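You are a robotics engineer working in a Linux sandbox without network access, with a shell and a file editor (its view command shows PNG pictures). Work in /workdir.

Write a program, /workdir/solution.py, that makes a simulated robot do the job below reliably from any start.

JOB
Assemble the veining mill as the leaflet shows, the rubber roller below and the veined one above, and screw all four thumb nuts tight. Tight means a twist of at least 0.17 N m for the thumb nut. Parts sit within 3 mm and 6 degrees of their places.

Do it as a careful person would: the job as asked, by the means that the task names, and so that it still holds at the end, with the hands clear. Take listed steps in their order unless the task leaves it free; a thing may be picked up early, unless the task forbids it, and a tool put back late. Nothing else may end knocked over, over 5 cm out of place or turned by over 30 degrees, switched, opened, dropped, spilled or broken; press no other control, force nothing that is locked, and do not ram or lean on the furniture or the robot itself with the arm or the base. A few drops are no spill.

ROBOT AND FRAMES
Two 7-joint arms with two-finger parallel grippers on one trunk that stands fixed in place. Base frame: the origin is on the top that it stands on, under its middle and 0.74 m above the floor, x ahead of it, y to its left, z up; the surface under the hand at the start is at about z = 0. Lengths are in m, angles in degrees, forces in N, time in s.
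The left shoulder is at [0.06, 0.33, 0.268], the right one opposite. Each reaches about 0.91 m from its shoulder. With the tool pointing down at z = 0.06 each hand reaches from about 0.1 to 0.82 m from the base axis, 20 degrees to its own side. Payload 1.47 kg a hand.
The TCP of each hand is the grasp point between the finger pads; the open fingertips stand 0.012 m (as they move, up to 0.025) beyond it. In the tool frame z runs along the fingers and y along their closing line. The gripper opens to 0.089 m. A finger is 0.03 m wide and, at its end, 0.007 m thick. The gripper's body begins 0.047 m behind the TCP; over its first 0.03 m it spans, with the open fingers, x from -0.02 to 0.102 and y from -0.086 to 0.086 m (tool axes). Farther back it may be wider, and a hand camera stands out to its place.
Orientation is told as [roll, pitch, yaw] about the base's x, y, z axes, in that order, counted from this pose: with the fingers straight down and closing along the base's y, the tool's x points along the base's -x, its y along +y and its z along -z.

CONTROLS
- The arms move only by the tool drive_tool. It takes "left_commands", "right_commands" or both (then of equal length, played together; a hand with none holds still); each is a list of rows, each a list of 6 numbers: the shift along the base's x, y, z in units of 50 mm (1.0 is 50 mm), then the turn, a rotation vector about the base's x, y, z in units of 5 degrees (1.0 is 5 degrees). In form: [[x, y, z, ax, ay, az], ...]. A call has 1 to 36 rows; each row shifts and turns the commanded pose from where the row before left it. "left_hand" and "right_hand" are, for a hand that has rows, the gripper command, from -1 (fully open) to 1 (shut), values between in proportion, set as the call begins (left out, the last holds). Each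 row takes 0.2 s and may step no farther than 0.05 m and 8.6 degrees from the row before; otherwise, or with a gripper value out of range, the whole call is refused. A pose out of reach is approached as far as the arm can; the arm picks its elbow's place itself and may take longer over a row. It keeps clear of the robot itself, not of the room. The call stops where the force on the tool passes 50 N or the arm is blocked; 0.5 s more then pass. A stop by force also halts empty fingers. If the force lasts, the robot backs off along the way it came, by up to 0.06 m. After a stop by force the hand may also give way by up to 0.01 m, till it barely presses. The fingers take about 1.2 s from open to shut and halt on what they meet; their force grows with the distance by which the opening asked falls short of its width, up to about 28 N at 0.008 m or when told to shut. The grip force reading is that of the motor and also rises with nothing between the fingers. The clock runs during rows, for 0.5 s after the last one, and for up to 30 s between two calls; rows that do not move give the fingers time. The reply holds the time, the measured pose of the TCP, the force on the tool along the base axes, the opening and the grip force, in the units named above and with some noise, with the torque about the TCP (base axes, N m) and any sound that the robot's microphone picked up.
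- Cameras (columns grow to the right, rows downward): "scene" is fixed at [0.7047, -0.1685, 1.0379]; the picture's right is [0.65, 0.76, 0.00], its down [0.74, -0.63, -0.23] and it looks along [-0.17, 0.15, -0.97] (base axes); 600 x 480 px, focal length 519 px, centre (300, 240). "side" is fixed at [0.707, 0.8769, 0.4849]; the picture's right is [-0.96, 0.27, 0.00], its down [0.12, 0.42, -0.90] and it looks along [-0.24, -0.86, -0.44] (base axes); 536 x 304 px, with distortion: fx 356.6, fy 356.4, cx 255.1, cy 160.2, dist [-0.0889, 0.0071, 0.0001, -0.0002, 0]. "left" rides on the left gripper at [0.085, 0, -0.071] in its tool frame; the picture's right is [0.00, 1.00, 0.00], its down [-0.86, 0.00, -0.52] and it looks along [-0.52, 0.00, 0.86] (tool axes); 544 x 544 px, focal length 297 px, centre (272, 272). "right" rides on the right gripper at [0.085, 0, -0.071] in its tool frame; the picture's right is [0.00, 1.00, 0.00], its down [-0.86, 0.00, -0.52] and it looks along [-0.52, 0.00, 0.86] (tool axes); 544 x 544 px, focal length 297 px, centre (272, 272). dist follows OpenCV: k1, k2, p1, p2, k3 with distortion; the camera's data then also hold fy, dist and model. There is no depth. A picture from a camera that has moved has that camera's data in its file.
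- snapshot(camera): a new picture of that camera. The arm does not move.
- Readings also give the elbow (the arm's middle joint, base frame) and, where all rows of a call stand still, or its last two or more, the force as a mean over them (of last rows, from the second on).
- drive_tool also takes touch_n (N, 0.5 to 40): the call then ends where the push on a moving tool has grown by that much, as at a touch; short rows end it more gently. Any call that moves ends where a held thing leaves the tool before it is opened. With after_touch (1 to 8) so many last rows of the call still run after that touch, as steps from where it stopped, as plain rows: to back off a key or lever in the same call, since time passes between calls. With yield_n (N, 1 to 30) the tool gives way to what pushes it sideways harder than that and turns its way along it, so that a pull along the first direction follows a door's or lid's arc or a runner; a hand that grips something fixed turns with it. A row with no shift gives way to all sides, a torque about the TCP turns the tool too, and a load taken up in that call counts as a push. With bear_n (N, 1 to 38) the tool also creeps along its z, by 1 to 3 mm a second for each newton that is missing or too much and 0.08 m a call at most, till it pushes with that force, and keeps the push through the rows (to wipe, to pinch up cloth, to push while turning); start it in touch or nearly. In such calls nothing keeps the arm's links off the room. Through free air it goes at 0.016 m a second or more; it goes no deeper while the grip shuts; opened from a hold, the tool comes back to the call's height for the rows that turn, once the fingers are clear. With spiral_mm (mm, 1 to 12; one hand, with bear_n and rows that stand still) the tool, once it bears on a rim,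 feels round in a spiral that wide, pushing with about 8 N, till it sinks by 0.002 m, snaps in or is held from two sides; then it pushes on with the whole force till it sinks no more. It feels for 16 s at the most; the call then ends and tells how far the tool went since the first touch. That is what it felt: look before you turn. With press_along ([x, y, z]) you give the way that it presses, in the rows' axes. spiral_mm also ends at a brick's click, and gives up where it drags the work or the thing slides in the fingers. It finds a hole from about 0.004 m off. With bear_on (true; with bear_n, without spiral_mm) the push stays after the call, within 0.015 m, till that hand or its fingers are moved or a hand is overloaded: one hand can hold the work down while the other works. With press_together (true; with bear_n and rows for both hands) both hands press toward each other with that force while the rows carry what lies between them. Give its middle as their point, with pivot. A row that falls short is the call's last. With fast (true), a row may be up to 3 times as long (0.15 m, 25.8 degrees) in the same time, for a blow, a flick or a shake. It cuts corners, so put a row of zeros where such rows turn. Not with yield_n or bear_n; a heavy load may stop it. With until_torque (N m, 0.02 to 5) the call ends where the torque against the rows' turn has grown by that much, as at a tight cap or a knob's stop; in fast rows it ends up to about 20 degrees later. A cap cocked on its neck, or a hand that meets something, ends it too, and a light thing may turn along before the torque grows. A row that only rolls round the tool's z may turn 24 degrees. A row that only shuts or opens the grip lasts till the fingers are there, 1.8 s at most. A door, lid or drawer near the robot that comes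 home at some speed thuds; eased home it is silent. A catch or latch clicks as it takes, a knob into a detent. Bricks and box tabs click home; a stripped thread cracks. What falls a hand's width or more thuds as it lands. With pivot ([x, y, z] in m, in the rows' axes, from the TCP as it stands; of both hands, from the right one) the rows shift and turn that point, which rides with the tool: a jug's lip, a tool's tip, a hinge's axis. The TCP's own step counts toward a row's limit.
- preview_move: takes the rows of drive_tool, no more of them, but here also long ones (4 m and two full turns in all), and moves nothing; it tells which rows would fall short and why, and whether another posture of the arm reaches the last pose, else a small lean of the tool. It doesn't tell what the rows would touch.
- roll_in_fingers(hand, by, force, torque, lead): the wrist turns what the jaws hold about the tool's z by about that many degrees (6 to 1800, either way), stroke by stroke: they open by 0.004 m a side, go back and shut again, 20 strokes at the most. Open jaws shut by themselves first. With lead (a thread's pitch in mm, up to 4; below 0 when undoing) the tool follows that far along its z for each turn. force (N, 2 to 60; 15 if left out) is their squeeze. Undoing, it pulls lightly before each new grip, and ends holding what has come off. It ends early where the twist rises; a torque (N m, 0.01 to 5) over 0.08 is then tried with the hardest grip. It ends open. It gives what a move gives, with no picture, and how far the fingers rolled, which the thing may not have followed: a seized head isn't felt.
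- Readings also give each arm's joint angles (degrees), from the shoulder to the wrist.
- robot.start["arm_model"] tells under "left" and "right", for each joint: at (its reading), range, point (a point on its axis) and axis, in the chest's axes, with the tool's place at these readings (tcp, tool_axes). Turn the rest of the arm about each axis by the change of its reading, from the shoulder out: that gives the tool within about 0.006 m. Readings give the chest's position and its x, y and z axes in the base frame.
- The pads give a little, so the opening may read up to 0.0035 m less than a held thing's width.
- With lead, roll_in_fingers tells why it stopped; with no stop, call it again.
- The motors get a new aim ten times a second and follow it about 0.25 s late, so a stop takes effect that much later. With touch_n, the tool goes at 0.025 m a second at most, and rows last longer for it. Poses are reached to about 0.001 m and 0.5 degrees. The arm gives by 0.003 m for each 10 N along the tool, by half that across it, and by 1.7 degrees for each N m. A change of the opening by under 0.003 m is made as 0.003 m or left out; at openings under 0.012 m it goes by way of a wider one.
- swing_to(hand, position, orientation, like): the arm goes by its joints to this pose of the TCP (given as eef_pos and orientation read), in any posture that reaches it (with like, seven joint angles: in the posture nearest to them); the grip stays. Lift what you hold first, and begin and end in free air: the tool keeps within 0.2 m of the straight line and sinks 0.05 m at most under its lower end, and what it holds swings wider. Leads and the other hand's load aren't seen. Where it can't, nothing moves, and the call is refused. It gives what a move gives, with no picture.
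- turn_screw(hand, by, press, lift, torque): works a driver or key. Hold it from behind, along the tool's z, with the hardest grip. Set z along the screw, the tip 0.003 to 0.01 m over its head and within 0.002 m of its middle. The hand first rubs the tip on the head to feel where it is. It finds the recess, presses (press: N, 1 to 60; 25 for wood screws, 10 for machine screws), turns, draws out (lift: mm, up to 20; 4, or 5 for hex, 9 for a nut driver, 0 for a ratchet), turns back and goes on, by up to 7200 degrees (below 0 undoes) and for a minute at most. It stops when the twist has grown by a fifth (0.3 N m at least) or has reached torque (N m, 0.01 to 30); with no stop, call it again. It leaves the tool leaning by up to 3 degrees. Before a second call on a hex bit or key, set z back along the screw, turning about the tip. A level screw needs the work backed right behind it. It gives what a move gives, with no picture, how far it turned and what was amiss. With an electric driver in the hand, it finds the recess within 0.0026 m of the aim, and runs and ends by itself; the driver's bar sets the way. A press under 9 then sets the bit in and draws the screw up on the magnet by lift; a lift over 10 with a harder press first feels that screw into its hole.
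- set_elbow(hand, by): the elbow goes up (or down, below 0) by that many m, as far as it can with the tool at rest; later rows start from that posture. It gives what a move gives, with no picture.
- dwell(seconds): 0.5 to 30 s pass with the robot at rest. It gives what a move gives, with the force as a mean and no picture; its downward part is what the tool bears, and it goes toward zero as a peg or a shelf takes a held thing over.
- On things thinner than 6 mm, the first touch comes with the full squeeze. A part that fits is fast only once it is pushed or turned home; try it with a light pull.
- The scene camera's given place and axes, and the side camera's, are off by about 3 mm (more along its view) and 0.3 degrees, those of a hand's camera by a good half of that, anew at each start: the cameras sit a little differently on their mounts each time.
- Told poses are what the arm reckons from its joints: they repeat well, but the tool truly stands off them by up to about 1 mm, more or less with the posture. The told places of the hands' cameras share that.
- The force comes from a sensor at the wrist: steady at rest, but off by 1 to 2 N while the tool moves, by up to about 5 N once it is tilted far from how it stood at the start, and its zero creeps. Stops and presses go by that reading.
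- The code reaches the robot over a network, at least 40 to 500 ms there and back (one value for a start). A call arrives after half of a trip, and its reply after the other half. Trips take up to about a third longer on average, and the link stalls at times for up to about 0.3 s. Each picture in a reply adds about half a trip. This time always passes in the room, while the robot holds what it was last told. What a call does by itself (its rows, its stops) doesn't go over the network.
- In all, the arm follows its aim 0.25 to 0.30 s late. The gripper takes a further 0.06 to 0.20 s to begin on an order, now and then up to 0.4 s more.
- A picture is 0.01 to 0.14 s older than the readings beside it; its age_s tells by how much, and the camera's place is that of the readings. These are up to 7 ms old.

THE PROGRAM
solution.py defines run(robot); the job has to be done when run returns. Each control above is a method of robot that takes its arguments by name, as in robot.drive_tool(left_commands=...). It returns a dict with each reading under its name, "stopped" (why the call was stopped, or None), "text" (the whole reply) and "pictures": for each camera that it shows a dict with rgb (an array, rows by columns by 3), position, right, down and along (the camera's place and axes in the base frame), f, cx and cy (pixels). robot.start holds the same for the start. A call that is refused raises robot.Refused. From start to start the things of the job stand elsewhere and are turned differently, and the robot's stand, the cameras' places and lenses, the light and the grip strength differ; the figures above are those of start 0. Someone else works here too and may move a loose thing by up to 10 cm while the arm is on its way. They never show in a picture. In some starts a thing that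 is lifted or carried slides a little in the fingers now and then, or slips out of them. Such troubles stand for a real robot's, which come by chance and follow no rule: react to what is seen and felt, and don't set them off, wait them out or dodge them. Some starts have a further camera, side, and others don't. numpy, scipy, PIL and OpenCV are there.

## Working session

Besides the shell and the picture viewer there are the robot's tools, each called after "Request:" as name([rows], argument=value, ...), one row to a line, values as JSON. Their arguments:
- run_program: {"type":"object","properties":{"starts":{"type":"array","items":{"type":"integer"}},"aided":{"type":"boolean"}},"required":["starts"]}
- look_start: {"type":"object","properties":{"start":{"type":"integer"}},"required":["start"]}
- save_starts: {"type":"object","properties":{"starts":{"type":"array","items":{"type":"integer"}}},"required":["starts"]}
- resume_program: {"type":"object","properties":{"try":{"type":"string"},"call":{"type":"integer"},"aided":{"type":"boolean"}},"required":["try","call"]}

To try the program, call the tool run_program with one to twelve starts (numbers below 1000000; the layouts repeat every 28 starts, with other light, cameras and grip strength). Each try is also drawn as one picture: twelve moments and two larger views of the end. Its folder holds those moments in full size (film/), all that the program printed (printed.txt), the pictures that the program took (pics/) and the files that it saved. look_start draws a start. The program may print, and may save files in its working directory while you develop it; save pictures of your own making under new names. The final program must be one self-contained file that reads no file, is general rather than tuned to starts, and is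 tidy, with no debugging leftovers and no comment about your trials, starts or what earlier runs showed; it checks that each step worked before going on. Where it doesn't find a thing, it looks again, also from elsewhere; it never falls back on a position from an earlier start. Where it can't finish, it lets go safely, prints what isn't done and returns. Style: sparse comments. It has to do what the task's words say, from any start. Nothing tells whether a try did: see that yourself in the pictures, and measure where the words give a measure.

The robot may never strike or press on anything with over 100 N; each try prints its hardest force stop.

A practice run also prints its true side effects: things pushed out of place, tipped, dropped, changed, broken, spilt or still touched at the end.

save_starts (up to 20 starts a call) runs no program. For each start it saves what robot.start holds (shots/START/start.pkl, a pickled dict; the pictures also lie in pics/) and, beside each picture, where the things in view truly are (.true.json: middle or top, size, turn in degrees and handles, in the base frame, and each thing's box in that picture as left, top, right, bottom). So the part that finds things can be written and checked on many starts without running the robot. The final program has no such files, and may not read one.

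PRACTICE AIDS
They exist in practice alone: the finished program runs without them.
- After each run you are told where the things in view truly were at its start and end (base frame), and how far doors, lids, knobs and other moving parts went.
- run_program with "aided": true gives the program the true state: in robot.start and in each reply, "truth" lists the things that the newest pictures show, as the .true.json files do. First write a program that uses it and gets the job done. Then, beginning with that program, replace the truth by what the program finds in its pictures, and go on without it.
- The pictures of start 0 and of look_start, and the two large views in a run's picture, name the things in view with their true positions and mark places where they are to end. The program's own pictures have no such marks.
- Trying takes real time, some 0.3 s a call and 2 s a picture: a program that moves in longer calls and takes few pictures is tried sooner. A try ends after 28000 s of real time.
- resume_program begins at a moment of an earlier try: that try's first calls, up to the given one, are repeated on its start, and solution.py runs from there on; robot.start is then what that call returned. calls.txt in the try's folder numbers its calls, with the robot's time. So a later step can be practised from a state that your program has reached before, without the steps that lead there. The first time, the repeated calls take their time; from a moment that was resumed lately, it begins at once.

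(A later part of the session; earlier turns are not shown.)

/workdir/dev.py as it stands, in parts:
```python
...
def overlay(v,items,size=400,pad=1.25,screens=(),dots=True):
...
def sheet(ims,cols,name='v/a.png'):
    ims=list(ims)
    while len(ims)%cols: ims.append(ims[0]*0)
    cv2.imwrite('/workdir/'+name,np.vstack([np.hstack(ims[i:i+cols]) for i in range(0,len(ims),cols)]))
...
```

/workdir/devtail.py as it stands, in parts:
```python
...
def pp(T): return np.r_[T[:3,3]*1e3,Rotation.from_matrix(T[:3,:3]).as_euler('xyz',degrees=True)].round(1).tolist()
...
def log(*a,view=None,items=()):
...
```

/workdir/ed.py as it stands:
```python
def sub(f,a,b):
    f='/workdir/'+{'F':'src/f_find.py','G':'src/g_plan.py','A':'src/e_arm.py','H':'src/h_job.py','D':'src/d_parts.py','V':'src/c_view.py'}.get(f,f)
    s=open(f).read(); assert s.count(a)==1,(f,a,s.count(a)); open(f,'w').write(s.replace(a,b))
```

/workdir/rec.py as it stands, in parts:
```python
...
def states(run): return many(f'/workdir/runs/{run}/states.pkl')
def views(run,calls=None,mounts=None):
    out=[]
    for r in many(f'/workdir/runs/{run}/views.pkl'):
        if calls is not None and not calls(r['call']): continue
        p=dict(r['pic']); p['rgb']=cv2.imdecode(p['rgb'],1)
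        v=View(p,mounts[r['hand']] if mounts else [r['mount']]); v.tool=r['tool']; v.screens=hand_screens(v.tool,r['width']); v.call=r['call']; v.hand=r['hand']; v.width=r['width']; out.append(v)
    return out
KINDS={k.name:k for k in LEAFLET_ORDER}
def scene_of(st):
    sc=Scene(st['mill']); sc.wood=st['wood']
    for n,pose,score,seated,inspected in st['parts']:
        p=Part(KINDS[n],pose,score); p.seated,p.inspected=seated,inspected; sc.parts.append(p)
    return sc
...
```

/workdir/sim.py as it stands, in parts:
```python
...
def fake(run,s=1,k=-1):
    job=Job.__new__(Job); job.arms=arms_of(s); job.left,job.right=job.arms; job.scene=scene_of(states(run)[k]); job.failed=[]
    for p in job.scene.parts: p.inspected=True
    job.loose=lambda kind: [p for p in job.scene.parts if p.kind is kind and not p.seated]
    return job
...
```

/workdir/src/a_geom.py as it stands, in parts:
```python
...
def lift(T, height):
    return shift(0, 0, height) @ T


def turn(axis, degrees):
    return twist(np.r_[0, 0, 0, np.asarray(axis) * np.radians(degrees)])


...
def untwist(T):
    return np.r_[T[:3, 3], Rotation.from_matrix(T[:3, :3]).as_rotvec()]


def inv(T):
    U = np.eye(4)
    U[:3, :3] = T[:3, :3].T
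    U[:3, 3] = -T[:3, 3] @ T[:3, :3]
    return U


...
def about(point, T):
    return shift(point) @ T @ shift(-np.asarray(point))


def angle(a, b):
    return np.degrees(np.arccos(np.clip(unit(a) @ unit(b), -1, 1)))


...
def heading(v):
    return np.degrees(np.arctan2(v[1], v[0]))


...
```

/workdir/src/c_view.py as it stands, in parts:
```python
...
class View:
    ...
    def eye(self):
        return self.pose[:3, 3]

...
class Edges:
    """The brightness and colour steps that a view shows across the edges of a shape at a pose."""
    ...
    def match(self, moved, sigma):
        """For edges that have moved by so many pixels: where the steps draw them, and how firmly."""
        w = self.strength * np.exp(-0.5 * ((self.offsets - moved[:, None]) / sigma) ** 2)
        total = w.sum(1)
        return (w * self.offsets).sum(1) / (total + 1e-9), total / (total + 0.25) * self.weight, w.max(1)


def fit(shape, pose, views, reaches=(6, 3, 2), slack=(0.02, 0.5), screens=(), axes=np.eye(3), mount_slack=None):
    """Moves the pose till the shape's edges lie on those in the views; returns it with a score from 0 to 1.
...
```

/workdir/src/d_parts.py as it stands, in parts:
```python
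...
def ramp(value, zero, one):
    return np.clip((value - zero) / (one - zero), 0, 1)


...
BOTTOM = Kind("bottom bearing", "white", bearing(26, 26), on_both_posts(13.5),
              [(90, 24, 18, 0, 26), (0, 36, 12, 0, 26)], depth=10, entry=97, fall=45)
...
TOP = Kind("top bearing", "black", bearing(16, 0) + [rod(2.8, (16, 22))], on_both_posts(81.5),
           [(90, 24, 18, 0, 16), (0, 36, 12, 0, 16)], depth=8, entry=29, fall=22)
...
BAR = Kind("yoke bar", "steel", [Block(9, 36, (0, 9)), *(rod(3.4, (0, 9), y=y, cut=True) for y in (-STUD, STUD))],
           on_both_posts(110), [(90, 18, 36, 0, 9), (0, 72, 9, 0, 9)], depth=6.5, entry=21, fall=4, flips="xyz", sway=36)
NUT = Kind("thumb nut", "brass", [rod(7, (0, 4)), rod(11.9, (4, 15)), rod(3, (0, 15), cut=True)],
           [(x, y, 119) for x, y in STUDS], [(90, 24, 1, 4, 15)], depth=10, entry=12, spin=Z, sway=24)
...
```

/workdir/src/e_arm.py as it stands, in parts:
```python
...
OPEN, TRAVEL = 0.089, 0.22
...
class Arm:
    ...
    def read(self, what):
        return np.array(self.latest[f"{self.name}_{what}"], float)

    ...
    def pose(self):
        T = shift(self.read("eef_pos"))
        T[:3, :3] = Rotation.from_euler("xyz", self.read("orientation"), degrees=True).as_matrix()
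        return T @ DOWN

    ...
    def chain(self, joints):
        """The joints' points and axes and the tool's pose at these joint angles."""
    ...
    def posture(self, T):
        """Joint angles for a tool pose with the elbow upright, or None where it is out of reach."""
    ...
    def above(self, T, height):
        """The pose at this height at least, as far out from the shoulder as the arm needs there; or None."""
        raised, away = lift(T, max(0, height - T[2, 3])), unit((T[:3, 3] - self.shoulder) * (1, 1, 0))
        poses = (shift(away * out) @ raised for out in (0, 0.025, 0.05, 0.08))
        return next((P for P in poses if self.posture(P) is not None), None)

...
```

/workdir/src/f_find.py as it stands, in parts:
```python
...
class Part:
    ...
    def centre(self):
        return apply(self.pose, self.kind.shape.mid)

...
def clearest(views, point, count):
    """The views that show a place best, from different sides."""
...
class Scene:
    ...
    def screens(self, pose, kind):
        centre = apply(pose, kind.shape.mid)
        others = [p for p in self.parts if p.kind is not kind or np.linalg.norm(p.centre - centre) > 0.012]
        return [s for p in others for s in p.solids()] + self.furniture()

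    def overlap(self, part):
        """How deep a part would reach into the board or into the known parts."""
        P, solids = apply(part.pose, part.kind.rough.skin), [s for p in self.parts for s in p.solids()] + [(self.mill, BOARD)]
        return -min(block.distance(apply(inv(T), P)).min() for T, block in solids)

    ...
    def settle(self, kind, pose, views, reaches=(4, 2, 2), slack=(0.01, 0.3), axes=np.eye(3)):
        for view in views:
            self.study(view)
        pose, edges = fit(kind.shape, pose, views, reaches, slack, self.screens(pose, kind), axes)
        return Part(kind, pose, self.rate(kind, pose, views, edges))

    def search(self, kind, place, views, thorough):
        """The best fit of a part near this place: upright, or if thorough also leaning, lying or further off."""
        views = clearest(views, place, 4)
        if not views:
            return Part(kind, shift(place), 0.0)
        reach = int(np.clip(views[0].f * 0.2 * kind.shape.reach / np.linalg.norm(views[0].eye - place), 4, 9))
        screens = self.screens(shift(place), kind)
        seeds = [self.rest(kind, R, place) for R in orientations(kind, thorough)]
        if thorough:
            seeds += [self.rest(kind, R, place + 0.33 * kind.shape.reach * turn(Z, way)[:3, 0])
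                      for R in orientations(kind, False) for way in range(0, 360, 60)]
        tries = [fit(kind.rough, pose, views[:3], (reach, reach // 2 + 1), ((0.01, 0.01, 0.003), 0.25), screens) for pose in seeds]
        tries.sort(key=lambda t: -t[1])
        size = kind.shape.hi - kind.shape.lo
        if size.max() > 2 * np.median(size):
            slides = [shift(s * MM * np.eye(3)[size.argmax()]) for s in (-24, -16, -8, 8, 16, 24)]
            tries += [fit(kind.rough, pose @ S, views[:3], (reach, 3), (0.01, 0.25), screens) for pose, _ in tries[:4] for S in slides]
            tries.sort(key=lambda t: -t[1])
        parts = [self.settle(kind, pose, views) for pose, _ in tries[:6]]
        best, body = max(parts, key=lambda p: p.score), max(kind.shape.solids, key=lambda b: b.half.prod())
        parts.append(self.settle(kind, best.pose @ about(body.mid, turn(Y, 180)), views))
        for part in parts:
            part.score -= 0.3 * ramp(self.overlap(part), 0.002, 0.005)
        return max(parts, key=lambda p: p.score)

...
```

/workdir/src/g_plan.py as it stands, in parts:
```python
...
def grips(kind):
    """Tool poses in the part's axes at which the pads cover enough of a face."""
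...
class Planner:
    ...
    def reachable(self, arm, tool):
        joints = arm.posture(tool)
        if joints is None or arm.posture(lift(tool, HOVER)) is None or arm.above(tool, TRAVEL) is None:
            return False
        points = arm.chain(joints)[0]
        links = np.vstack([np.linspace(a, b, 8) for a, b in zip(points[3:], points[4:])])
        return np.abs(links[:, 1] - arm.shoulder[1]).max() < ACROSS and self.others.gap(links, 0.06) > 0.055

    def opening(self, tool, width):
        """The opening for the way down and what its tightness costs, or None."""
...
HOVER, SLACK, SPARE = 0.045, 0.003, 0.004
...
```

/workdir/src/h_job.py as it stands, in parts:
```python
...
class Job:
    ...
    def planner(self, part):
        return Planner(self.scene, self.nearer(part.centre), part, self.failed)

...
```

View /workdir/v/a.png

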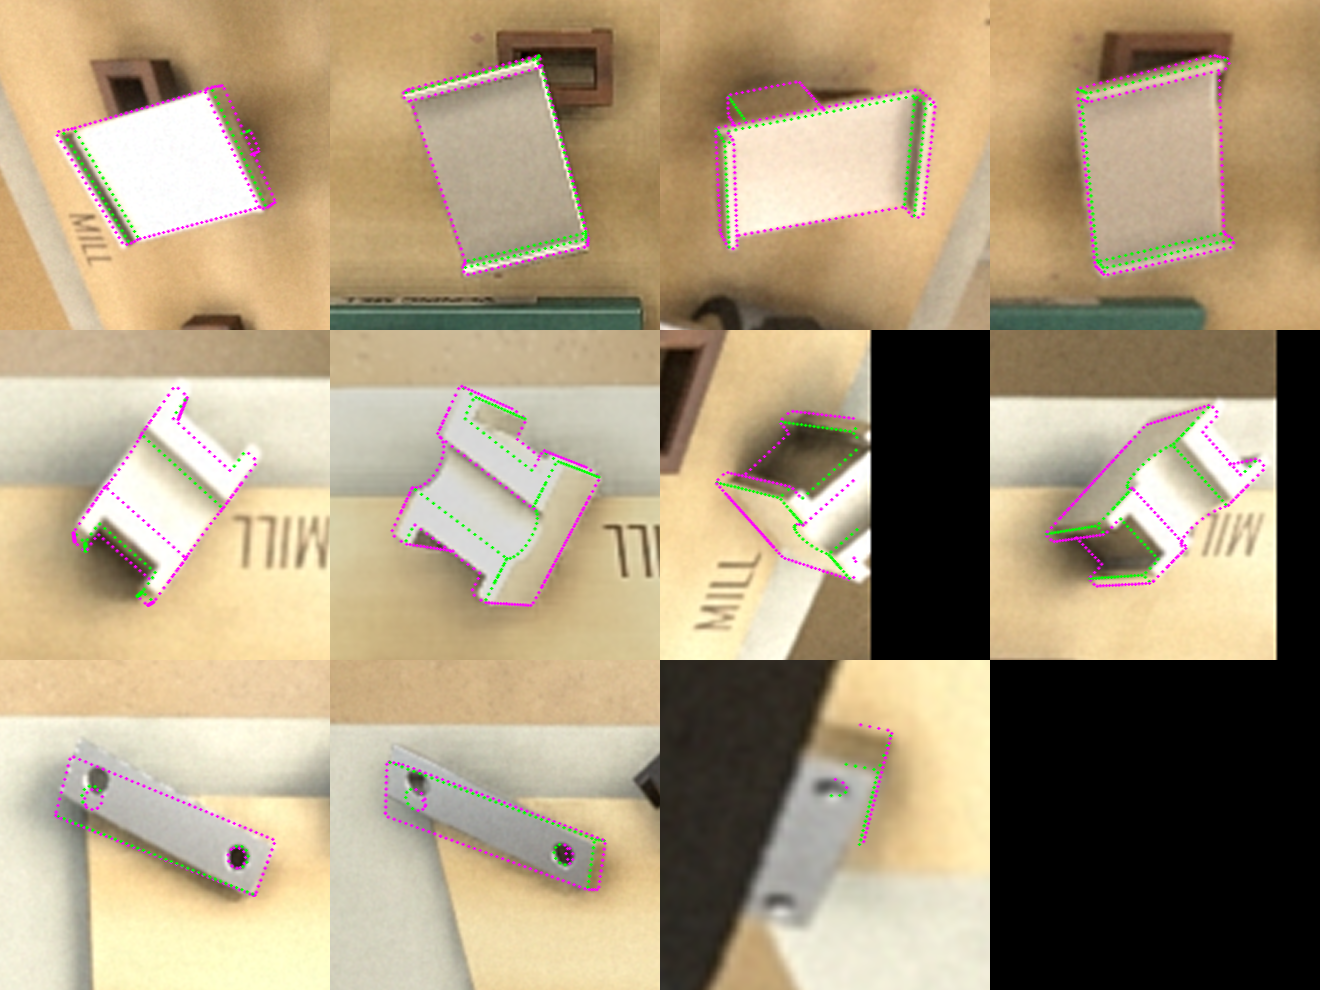

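```bash
cd /workdir; cat > t.py <<'E'
__name__='x'; exec(open('/workdir/ev.py').read())
def evidence(sc,part,V):
    S=[e for e in (Edges(v,part.kind.shape,part.pose,2,sc.screens(part.pose,part.kind)) for v in V) if e.count]
    w=np.concatenate([e.weight for e in S]); m=np.concatenate([e.match(np.zeros(e.count),0.9)[2] for e in S])
    return w@(m-0.25),w.sum()
def cmp(sc,p,V,tag):
    body=max(p.kind.shape.solids,key=lambda b:b.half.prod())
    p=sc.settle(p.kind,p.pose,V); q=sc.settle(p.kind,p.pose@about(body.mid,turn(Y,180)),V); a,b=evidence(sc,p,V),evidence(sc,q,V)
    return f'{tag}{p.kind.name[:3]} t{p.tilt:.0f} {p.score-q.score:+.2f} {(a[0]-b[0])/a[1]:+.2f}'
for run in sys.argv[1:]:
    S=states(run); st=S[0]; sc=scene_of(st); M={h:[st['arms'][h][0]] for h in('left','right')}
    V=views(run,lambda c:c<=st['calls'],M)
    print(run[9:],' | '.join(cmp(sc,p,clearest(V,p.centre,4),'') for p in sc.parts if p.kind in (BOTTOM,) or p.kind in(TOP,NUT) and p.tilt>30),flush=True)
    import re
    for l in open(f'runs/{run}/log.txt'):
        m=re.match(r'\s*(\d+)\s+[\d.]+ inspect (bottom bearing|top bearing|thumb nut) \[(.*)\]',l)
        if m and int(m[1])<720:
            c=int(m[1]); sc=scene_of([s for s in S if s['calls']<=c][-1]); k=KINDS[m[2]]; sc.parts=[p for p in sc.parts if p.kind is not k and p.kind is not BAR]
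            W=views(run,lambda x:c-12<=x<=c); p=sc.search(k,np.array(m[3].split(),float),W,True); print('     close',c,cmp(sc,p,W,''),round(p.score,2),flush=True)
E
(OMP_NUM_THREADS=1 python t.py 024_start1 024_start59 021_start5{7,8,9} 021_start6{0,1,3} > o1.txt &  OMP_NUM_THREADS=1 python t.py 024_start21 024_start63 021_start6{6,7,8} 021_start7{0,1,2} > o2.txt; wait); cat o1.txt o2.txt
```

```text
1 thu t86 +0.04 +0.01 | thu t86 +0.01 +0.01 | bot t23 +0.13 +0.13 | bot t1 -0.04 +0.01
     close 370 bot t22 +0.10 +0.11 0.61
     close 404 bot t1 +0.06 +0.06 0.52
     close 476 bot t89 +0.10 +0.10 0.52
59 bot t1 +0.07 +0.08 | bot t179 +0.01 -0.01
     close 162 bot t0 +0.07 +0.08 0.41
     close 521 thu t2 +0.26 +0.19 0.65
57 thu t84 +0.06 +0.06 | thu t84 +0.03 +0.02 | bot t1 -0.01 -0.00 | bot t23 +0.13 +0.13
     close 103 top t22 +0.12 +0.10 0.49
     close 114 thu t21 +0.24 +0.15 0.62
     close 125 thu t90 +0.09 +0.10 0.54
     close 136 thu t90 +0.08 +0.13 0.54
     close 149 bot t23 +0.11 +0.12 0.57
58 thu t85 +0.01 +0.04 | bot t0 +0.11 +0.11 | bot t0 +0.09 +0.09
     close 92 thu t88 +0.08 +0.09 0.53
59 bot t1 +0.06 +0.06 | bot t178 +0.01 -0.02
     close 103 bot t1 +0.05 +0.07 0.39
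60 bot t0 +0.12 +0.13 | bot t1 +0.08 +0.10
     close 114 top t25 +0.15 +0.14 0.63
61 bot t0 +0.07 +0.10 | bot t2 +0.03 +0.02
     close 103 top t23 +0.11 +0.11 0.47
     close 114 thu t2 +0.22 +0.16 0.6
     close 125 thu t2 +0.21 +0.16 0.62
     close 136 bot t1 +0.08 +0.10 0.45
63 thu t44 +0.19 +0.20 | bot t0 +0.09 +0.12 | bot t1 +0.04 +0.06
     close 105 thu t43 +0.22 +0.16 0.66
21 top t89 -0.14 -0.08 | bot t1 +0.05 +0.07 | bot t23 +0.08 +0.11
     close 172 bot t0 +0.10 +0.12 0.5
     close 214 bot t23 +0.08 +0.08 0.54
     close 358 top t1 +0.15 +0.12 0.6
     close 389 top t90 +0.12 +0.13 0.54
     close 415 top t147 +0.13 +0.15 0.55
     close 441 top t91 +0.16 +0.14 0.57
     close 467 top t1 +0.14 +0.13 0.53
     close 656 thu t3 +0.23 +0.19 0.62
63 thu t44 +0.02 +0.08 | bot t0 +0.10 +0.12 | bot t0 +0.06 +0.07
     close 221 bot t0 +0.04 +0.07 0.35
     close 589 thu t39 +0.23 +0.17 0.71
     close 689 thu t2 +0.28 +0.20 0.72
66 bot t2 +0.02 +0.05 | bot t1 +0.01 +0.03
     close 92 top t21 +0.12 +0.12 0.57
67 bot t0 +0.08 +0.10 | bot t0 +0.09 +0.12
68 thu t47 +0.12 +0.11 | bot t0 +0.08 +0.10 | bot t0 +0.01 +0.05
     close 94 top t22 +0.04 +0.05 0.32
     close 105 thu t45 +0.17 +0.14 0.52
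70 thu t58 +0.16 +0.15 | bot t1 +0.09 +0.10 | bot t1 +0.06 +0.10
     close 92 top t21 +0.12 +0.10 0.52
     close 103 thu t2 +0.24 +0.17 0.66
     close 114 thu t61 +0.16 +0.13 0.57
71 bot t0 +0.06 +0.10 | bot t1 +0.06 +0.09
     close 103 top t20 +0.11 +0.10 0.43
72 bot t21 +0.06 +0.08 | bot t0 +0.04 +0.06
     close 114 bot t22 +0.08 +0.11 0.53
```

```bash
cd /workdir; python - <<'E'
from ed import sub
sub('F','''            part.score -= 0.3 * ramp(self.overlap(part), 0.002, 0.005)
''','''            part.score -= 0.3 * ramp(self.overlap(part), 0.002, 0.005) + 0.02 * (part.tilt > 120)
''')
sub('F','''            tries += [fit(kind.rough, pose @ S, views[:3], (reach, 3), (0.01, 0.25), screens) for pose, _ in tries[:4] for S in slides]
''','''            slides += [about(kind.shape.mid, turn(Z, a)) for a in (-8, 8)]
            tries += [fit(kind.rough, pose @ S, views[:3], (reach, 3), (0.01, 0.25), screens) for pose, _ in tries[:4] for S in slides]
''')
E
sed -i 's/job.loose=lambda kind/job.verify=lambda p:p; job.loose=lambda kind/' sim.py
(OMP_NUM_THREADS=1 python sim.py 021_start5{7,8,9} 021_start6{0,1,3} > o1.txt &  OMP_NUM_THREADS=1 python sim.py 021_start6{6,7,8} 021_start7{0,1,2} > o2.txt; wait); cat o1.txt o2.txt | cut -c1-170
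```

```text
57 bottom bearing t23 [0.28 0.27 0.02] 3.8s ASIDE l c5.5 lean 30->40 w24 open 40 tip [ 0.   2.3 15.7] end tilt 0 at [0.42 0.23 0.04]
57 bottom bearing t0 [0.4  0.22 0.02] 2.1s  l c8.7 lean 0->0 w24 open 40 tip [ 0.  0. 16.] end tilt 0 at [0.42 0.08 0.1 ]
57 middle bearing t20 [0.27 0.34 0.03] 27.5s ASIDE l c2.3 lean 10->30 w24 open 40 tip [ 0.   5.1 29.8] end tilt 0 at [0.42 0.25 0.06]
57 middle bearing t0 [0.4  0.26 0.03] 0.1s  l c0.1 lean 0->0 w24 open 40 tip [ 0.  0. 29.] end tilt 0 at [0.42 0.08 0.1 ]
57 yoke bar       t0 [0.52 0.05 0.01] 1.0s ASIDE l c2.4 lean 0->0 w72 open 88 tip [-4.  0.  1.] end tilt 0 at [0.53 0.18 0.03]
57 yoke bar       t0 [0.52 0.18 0.01] 0.1s  l c0.1 lean 0->0 w18 open 34 tip [0.  0.  2.5] end tilt 0 at [ 0.42 -0.04  0.15]
57 thumb nut      t90 [0.51 0.44 0.01] 0.3s ASIDE l c5.9 lean 30->36 w24 open 40 tip [0.  2.9 7.8] end tilt 24 at [0.51 0.35 0.04]
57 thumb nut      t0 [0.5  0.36 0.02] 0.4s  l c0.1 lean 0->0 w24 open 40 tip [0. 0. 5.] end tilt 0 at [0.45 0.08 0.16]
57 thumb nut      t89 [0.45 0.44 0.01] 0.3s ASIDE l c5.8 lean 29->36 w24 open 40 tip [0.  2.9 7.8] end tilt 24 at [0.46 0.35 0.04]
57 thumb nut      t0 [0.46 0.36 0.02] 0.3s  l c0.1 lean 0->0 w24 open 40 tip [0. 0. 5.] end tilt 0 at [0.4  0.08 0.16]
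58 top bearing    t0 [0.43 0.16 0.02] 1.0s ASIDE l c2.2 lean 10->10 w36 open 52 tip [-0.4  0.   6. ] end tilt 0 at [0.43 0.18 0.04]
58 top bearing    t0 [0.42 0.18 0.02] 1.3s  l c4.9 lean 5->5 w24 open 40 tip [0.  4.  7.7] end tilt 0 at [ 0.42 -0.04  0.14]
58 thumb nut      t89 [0.36 0.44 0.01] 0.3s ASIDE l c5.4 lean 29->36 w24 open 40 tip [0.  2.9 7.8] end tilt 24 at [0.42 0.35 0.04]
58 thumb nut      t0 [0.42 0.36 0.02] 0.3s  l c0.1 lean 0->0 w24 open 40 tip [-0. -0.  5.] end tilt 0 at [0.4  0.08 0.16]
59 spring pad     t89 [0.45 0.45 0.01] 0.3s ASIDE l c6.1 lean 39->14 w18 open 34 tip [-0.  -3.1 -2.4] end tilt 36 at [0.53 0.35 0.04]
59 spring pad     t0 [0.53 0.36 0.01] 0.8s  l c0.5 lean 0->0 w18 open 34 tip [-0. -0.  4.] end tilt 0 at [0.42 0.08 0.14]
59 yoke bar TROUBLE no yoke bar is to be seen [] 0s
60 spring pad     t89 [0.27 0.38 0.01] 0.7s ASIDE l c7.9 lean 31->24 w18 open 34 tip [-0.  -2.4 -2.4] end tilt 36 at [0.42 0.33 0.04]
60 spring pad     t0 [0.43 0.32 0.01] 0.8s  l c0.5 lean 0->0 w18 open 34 tip [0. 0. 4.] end tilt 0 at [0.43 0.08 0.14]
61 spring pad     t45 [0.36 0.44 0.01] 0.4s  l c4.6 lean 40->5 w18 open 28 tip [-0.  -7.8  3.4] end tilt 0 at [0.42 0.08 0.14]
63 yoke bar       t90 [0.39 0.44 0.01] 0.2s ASIDE l c9.3 lean 20->34 w72 open 88 tip [ 0.5 -0.   4.3] end tilt 36 at [0.45 0.33 0.03]
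63 yoke bar       t0 [0.45 0.34 0.01] 0.1s  l c0.1 lean 0->0 w18 open 34 tip [0.  0.  2.5] end tilt 0 at [0.43 0.08 0.15]
63 thumb nut      t43 [0.54 0.44 0.01] 0.2s  l c2.4 lean 38->5 w24 open 40 tip [-0.  -3.6  4.7] end tilt 0 at [0.39 0.08 0.16]
66 top bearing    t21 [0.27 0.36 0.02] 5.0s ASIDE l c5.2 lean 14->18 w36 open 52 tip [-1.5  0.   5.3] end tilt 12 at [0.43 0.34 0.04]
66 top bearing    t0 [0.43 0.34 0.02] 1.6s  l c4.0 lean 0->0 w24 open 40 tip [0. 0. 8.] end tilt 0 at [0.43 0.08 0.14]
66 thumb nut      t0 [0.2  0.45 0.01] 31.4s  l c4.1 lean 20->20 w24 open 40 tip [-0.  -5.3  6.6] end tilt 0 at [ 0.46 -0.04  0.16]
67 yoke bar TROUBLE there is no room to take the yoke bar [(array([0.284, 0.408, 0.012]), 19)] 11s
68 top bearing    t21 [0.28 0.28 0.02] 2.2s ASIDE l c3.8 lean 10->30 w24 open 40 tip [0.  5.4 9.4] end tilt 0 at [0.4  0.19 0.04]
68 top bearing    t0 [0.39 0.18 0.02] 1.0s  l c5.8 lean 0->0 w24 open 40 tip [0. 4. 8.] end tilt 0 at [0.43 0.08 0.14]
68 thumb nut      t45 [0.4  0.44 0.01] 0.2s  l c2.8 lean 40->5 w24 open 40 tip [-0.  -3.6  4.7] end tilt 0 at [0.39 0.08 0.16]
70 thumb nut      t59 [0.41 0.44 0.01] 0.3s  l c4.5 lean 39->20 w24 open 40 tip [-0.  -2.2  3.9] end tilt 0 at [0.39 0.08 0.16]
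71 middle bearing t20 [0.28 0.36 0.03] 18.3s ASIDE l c2.3 lean 10->30 w24 open 40 tip [ 0.   5.1 29.8] end tilt 0 at [0.42 0.31 0.06]
71 middle bearing t0 [0.41 0.32 0.03] 0.1s  l c0.2 lean 0->0 w24 open 40 tip [ 0.  0. 29.] end tilt 0 at [0.43 0.08 0.1 ]
72 bottom bearing t22 [0.64 0.08 0.02] 6.6s  l c14.3 lean 9->20 w24 open 40 tip [ 0.   5.3 15.7] end tilt 0 at [0.41 0.08 0.1 ]
72 middle bearing t22 [0.27 0.33 0.03] 7.9s ASIDE l c5.3 lean 29->40 w24 open 40 tip [ 0.   6.9 29.2] end tilt 0 at [0.42 0.2  0.06]
72 middle bearing t0 [0.41 0.22 0.03] 0.1s  l c0.2 lean 0->0 w24 open 40 tip [ 0.  0. 29.] end tilt 0 at [0.43 0.08 0.1 ]
```

```bash
cd /workdir; cat > t.py <<'E'
__name__='x'; exec(open('/workdir/sim.py').read())
job=fake('021_start67'); sc=job.scene
bar=[p for p in sc.parts if p.kind is BAR and p.centre[0]<0.3][0]; print(pp(bar.upright),bar.score)
sc.parts=[bar]
pl=job.planner(bar); a=job.left; n=collections.Counter()
for g in grips(BAR):
    for T in pl.poses:
        tool=T@g.pose
        if tool[2,2]>-0.4 or g.cost>3: continue
        o=pl.opening(tool,g.width)
        n[(round(g.width*1e3),round(angle(tool[:3,2],-Z)/10)*10,o is not None,a.posture(tool) is not None,a.posture(lift(tool,HOVER)) is not None,a.above(tool,TRAVEL) is not None,o is not None and pl.reachable(a,tool))]+=1
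for k in sorted(n):
    if k[1]<45: print(k,n[k])
st=states('021_start67')[0]; V=views('021_start67',lambda c:c<=st['calls'],{h:[st['arms'][h][0]] for h in('left','right')})
sheet([overlay(v,[(BAR.shape,bar.pose)],size=330,pad=1.8) for v in clearest(V,bar.centre,3)],3)
E
OMP_NUM_THREADS=1 python t.py
```

```text
[285.6, 407.7, 8.1, -11.4, -14.9, 44.3] 0.48953300937477007
(18, 20, False, False, False, False, False) 74
(18, 20, False, False, False, True, False) 6
(18, 20, True, False, False, False, False) 30
(18, 30, False, False, False, False, False) 12
(72, 10, False, False, False, False, False) 14
(72, 10, False, False, False, True, False) 8
(72, 10, False, False, True, True, False) 4
(72, 10, False, True, True, True, False) 4
(72, 20, False, False, False, False, False) 34
(72, 20, False, False, False, True, False) 1
(72, 20, False, True, True, True, False) 1
(72, 30, False, False, False, False, False) 8
(72, 30, False, False, False, True, False) 1
(72, 30, False, True, True, True, False) 1
(72, 40, False, False, False, False, False) 8
(72, 40, False, True, False, False, False) 1
(72, 40, False, True, True, True, False) 1
```

View /workdir/v/a.png

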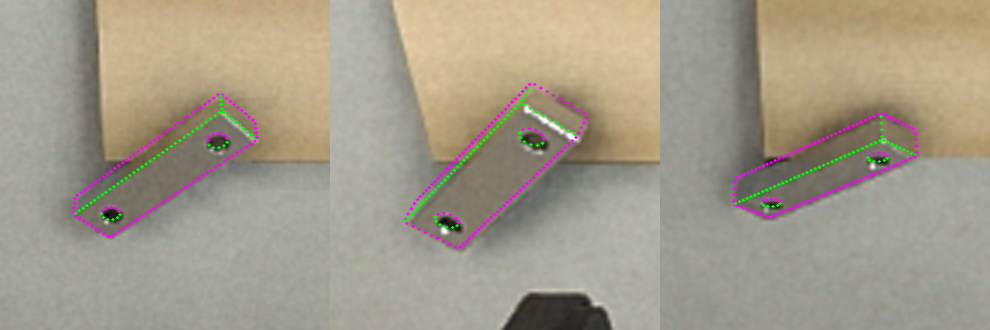

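```bash
cd /workdir; cat > t.py <<'E'
__name__='x'; exec(open('/workdir/sim.py').read())
job=fake('021_start67'); sc=job.scene
bar=[p for p in sc.parts if p.kind is BAR and p.centre[0]<0.3][0]
sc.parts=[bar]
pl=job.planner(bar); a=job.left
def ik(self,T,facing):
    way, sign = heading(T[:3, 3] - 0.2 * T[:3, 2] - self.shoulder), np.sign(self.model["axis"][0, 2])
    q = np.array([sign * facing, 10, sign * (way - facing), 110, 0, 60, 0])
    _, axes, now = self.chain(q)
    q[6] = np.degrees(untwist(T @ inv(now))[3:] @ axes[6])
    for _ in range(45):
        points, axes, now = self.chain(q)
        miss = np.r_[T[:3, 3] - now[:3, 3], 0.3 * untwist(T @ inv(now))[3:]]
        if np.linalg.norm(miss) < 3e-4: break
        J = np.vstack([np.cross(axes, now[:3, 3] - points).T, 0.3 * axes.T])[:, 1:]
        step = np.linalg.solve(J.T @ J + 1e-4 * np.eye(6), J.T @ miss)
        q[1:] += np.degrees(step * min(1, 0.4 / np.abs(step).max()))
    else: return 'no'
    return q.round(),points[3].round(3),points[4].round(3)
opts=[]
for g in grips(BAR):
    for T in pl.poses:
        tool=T@g.pose
        if tool[2,2]>-0.4 or g.cost>8 or g.width>0.02: continue
        o=pl.opening(tool,g.width)
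        if o is not None: opts.append((np.linalg.norm((tool[:3,3]-0.25*tool[:3,2]-a.shoulder)[:2]),tool,g))
opts.sort(key=lambda o:-o[0])
for d,tool,g in opts[:2]:
    print(round(d,3),pp(tool),g.lean,g.cost)
    for h in (0,0.045):
      for f in (3,-20,-45,-70): print('  ',h,f,ik(a,lift(tool,h),f))
E
OMP_NUM_THREADS=1 python t.py | sed 's/array//g' | head -9; grep -h -E "upper arm|forearm|elbow" runs/0*/log.txt | grep STOP | cut -c1-150
```

```text
0.2 [279.5, 404.0, 33.9, -164.9, 8.3, -43.4] -20 3.8888941592870534
   0 3 (([ -3., -24., -16., 179., -57.,  25., -10.]), ([-0.013,  0.341,  0.556]), ([0.197, 0.375, 0.277]))
   0 -20 (([ 20., -29., -43., 177., -70.,  35.,  -2.]), ([-0.028,  0.4  ,  0.544]), ([0.204, 0.384, 0.28 ]))
   0 -45 (([ 45., -53., -71., 176., -86.,  63.,   5.]), ([-0.062,  0.523,  0.459]), ([0.21 , 0.389, 0.282]))
   0 -70 no
   0.045 3 (([ -3., -41.,  -9., 180., -35.,  39., -27.]), ([-0.095,  0.33 ,  0.522]), ([0.188, 0.356, 0.316]))
   0.045 -20 (([ 20., -47., -37., 177., -58.,  52., -12.]), ([-0.103,  0.423,  0.499]), ([0.196, 0.373, 0.321]))
   0.045 -45 (([ 45., -71., -62., 175., -76.,  81.,  -1.]), ([-0.097,  0.553,  0.388]), ([0.205, 0.385, 0.325]))
   0.045 -70 (([  70., -138.,  -76.,  175., -104.,  149.,   -1.]), ([0.037, 0.542, 0.061]), ([0.205, 0.385, 0.326]))
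 278  517.1 STOP stopped (left hand): the arm was blocked (upper arm on something outside); the commanded pose is now the measured one 
 317  594.8 STOP stopped (left hand): the arm was blocked (upper arm on something outside); the commanded pose is now the measured one 
 356  672.6 STOP stopped (left hand): the arm was blocked (upper arm on something outside); the commanded pose is now the measured one 
 395  747.8 STOP stopped (left hand): the arm was blocked (upper arm on something outside); the commanded pose is now the measured one 
 434  820.9 STOP stopped (left hand): the arm was blocked (upper arm on something outside); the commanded pose is now the measured one 
 473  894.0 STOP stopped (left hand): the arm was blocked (upper arm on something outside); the commanded pose is now the measured one 
 512  971.1 STOP stopped (left hand): the arm was blocked (upper arm on something outside); the commanded pose is now the measured one 
 551 1043.6 STOP stopped (left hand): the arm was blocked (upper arm on something outside); the commanded pose is now the measured one 
 590 1119.7 STOP stopped (left hand): the arm was blocked (upper arm on something outside); the commanded pose is now the measured one 
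 629 1191.6 STOP stopped (left hand): the arm was blocked (upper arm on something outside); the commanded pose is now the measured one 
 500  782.2 STOP stopped in row 1 (right hand): the arm was blocked (upper arm on something outside); the commanded pose is now the measured one 
 510  847.2 STOP the arm was blocked (upper arm on something outside); the commanded pose is now the measured one 
```

```bash
cd /workdir && ls && wc -l src/*.py && cat build.sh && cat devtail.py && cat quick.py
```

```text
bak
base.py
build.sh
calib.pkl
data.py
dev.py
devtail.py
ed.py
ev.py
exp.py
geo.py
ih.py
ih2.py
ih3.py
lg.sh
m1.py
m2.py
m3.py
mount9L.pkl
mounts.pkl
o1.txt
o2.txt
pics
quick.py
rec.py
runs
sc28.pkl
sc29.pkl
shots
sim.py
solution.py
src
start0
t.py
tf.py
tools_truth.py
tp.py
v
   86 src/a_geom.py
  126 src/b_shape.py
  149 src/c_view.py
  101 src/d_parts.py
  193 src/e_arm.py
  262 src/f_find.py
  236 src/g_plan.py
  464 src/h_job.py
 1617 total
cd /workdir; cat src/*.py devtail.py > solution.py; python -c "exec(open('solution.py').read())"


import pickle, traceback, time
np.set_printoptions(precision=4,suppress=True,linewidth=200)
def pp(T): return np.r_[T[:3,3]*1e3,Rotation.from_matrix(T[:3,:3]).as_euler('xyz',degrees=True)].round(1).tolist()
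LOG=dict(n=0,calls=0,job=None,f=None,pics=[])
def log(*a,view=None,items=()):
    if LOG['f'] is None: LOG['f']=open('log.txt','w')
    tag=''
    if view is not None:
        LOG['n']+=1; tag=f"<o{LOG['n']:03d}>"; im=cv2.resize(view.rgb[:,:,::-1].copy(),None,fx=2,fy=2,interpolation=cv2.INTER_CUBIC)
        for p in items:
            P=apply(p.pose,p.kind.shape.outline(apply(inv(p.pose),view.eye))[0]); P=P[view.sees(P,LOG['job'].scene.screens(p.pose,p.kind))] if len(P) else P
            for q in view.project(P)*2+0.5: cv2.circle(im,(int(q[0]*8),int(q[1]*8)),6,(255,0,255),-1,cv2.LINE_AA,3)
        c=np.clip(view.project(items[0].centre)*2,220,868).astype(int)
        cv2.imwrite(f"o{LOG['n']:03d}.jpg",im[c[1]-220:c[1]+220,c[0]-220:c[0]+220])
    print(f"{LOG['calls']:4d} {LOG['job'].latest.get('clock',0):6.1f}",*a,tag,file=LOG['f'],flush=True)
_call,_look=Arm.call,Arm.look
def call(self,control,**k):
    LOG['calls']+=1; r=_call(self,control,**k)
    if 'sound' in r['text'] or 'thud' in r['text'] or 'crack' in r['text']: log('SOUND',[l for l in r['text'].split('\n') if 'sound' in l or 'thud' in l or 'crack' in l])
    if r['stopped'] and 'as much as was asked' not in r['stopped'] and 'twist' not in r['stopped']: log('STOP',r['stopped'])
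    return r
def look(self):
    v=_look(self); p=dict(self.latest['pictures'][self.name]); p['rgb']=cv2.imencode('.png',p['rgb'])[1]
    with open('views.pkl','ab') as f: pickle.dump(dict(call=LOG['calls'],hand=self.name,pic=p,tool=v.tool,width=self.width,mount=self.mount[0],truth=self.latest.get('truth')),f)
    return v
Arm.call,Arm.look=call,look
def state(job):
    return dict(mill=job.scene.mill,wood=job.scene.wood,parts=[(p.kind.name,p.pose,p.score,p.seated,p.inspected) for p in job.scene.parts],arms={a.name:(a.mount[0],a.mill,a.in_hand,a.aim,a in job.parked) for a in job.arms},calls=LOG['calls'])
_install=Job.install
def install(self,kind,seat):
    with open('states.pkl','ab') as f: pickle.dump(state(self),f)
    log('=====',kind.name,(seat[:3,3]*1e3).round()); return _install(self,kind,seat)
Job.install=install
def restore(robot,folder,call):
    states=[]
    with open(f'/workdir/runs/{folder}/states.pkl','rb') as f:
        while True:
            try: states.append(pickle.load(f))
            except EOFError: break
    st=[s for s in states if s['calls']<=call][-1]
    robot.start['pictures']={n:robot.snapshot(camera=n)['pictures'][n] for n in('left','right')}
    job=LOG['job']=Job(robot); LOG['calls']=call+2
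    job.scene=Scene(st['mill']); job.scene.wood=st['wood']; kinds={k.name:k for k in LEAFLET_ORDER}
    for n,pose,score,seated,inspected in st['parts']:
        p=Part(kinds[n],pose,score); p.seated,p.inspected=seated,inspected; job.scene.parts.append(p)
    for a in job.arms:
        a.mount[0],a.mill,a.in_hand,_,parked=st['arms'][a.name]
        if parked: job.parked.add(a)
    job.surveys=1
    return job
def carry_on(job):
    for kind in LEAFLET_ORDER:
        for seat in kind.seats[sum(p.seated and p.kind is kind for p in job.scene.parts):]: job.install(kind,seat)
    for a in job.arms: job.park(a)
def main(robot):
    job=LOG['job']=Job(robot)
    try: job.assemble()
    finally: job.withdraw(); print('undone',job.undone()); log('END',job.undone(),time.process_time())
def run(robot):
    try: main(robot)
    except SystemExit: pass
    except Exception: log(traceback.format_exc()); print(traceback.format_exc()[-300:])
def _screw(self,arm,nut,gap):
    arm.go(tool_pose(apply(nut,(NUT_GRIP+gap)*Z),heading(-arm.aim[:3,0]))); arm.roll(100,lead=1.0,torque=0.12); return True
Job.screw=_screw
_cs=Job.check_seat
def _check(self,arm,part,place):
    return _cs(self,arm,part,lift(place,0.0057) if part.kind is NUT else place)
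Job.check_seat=_check
```

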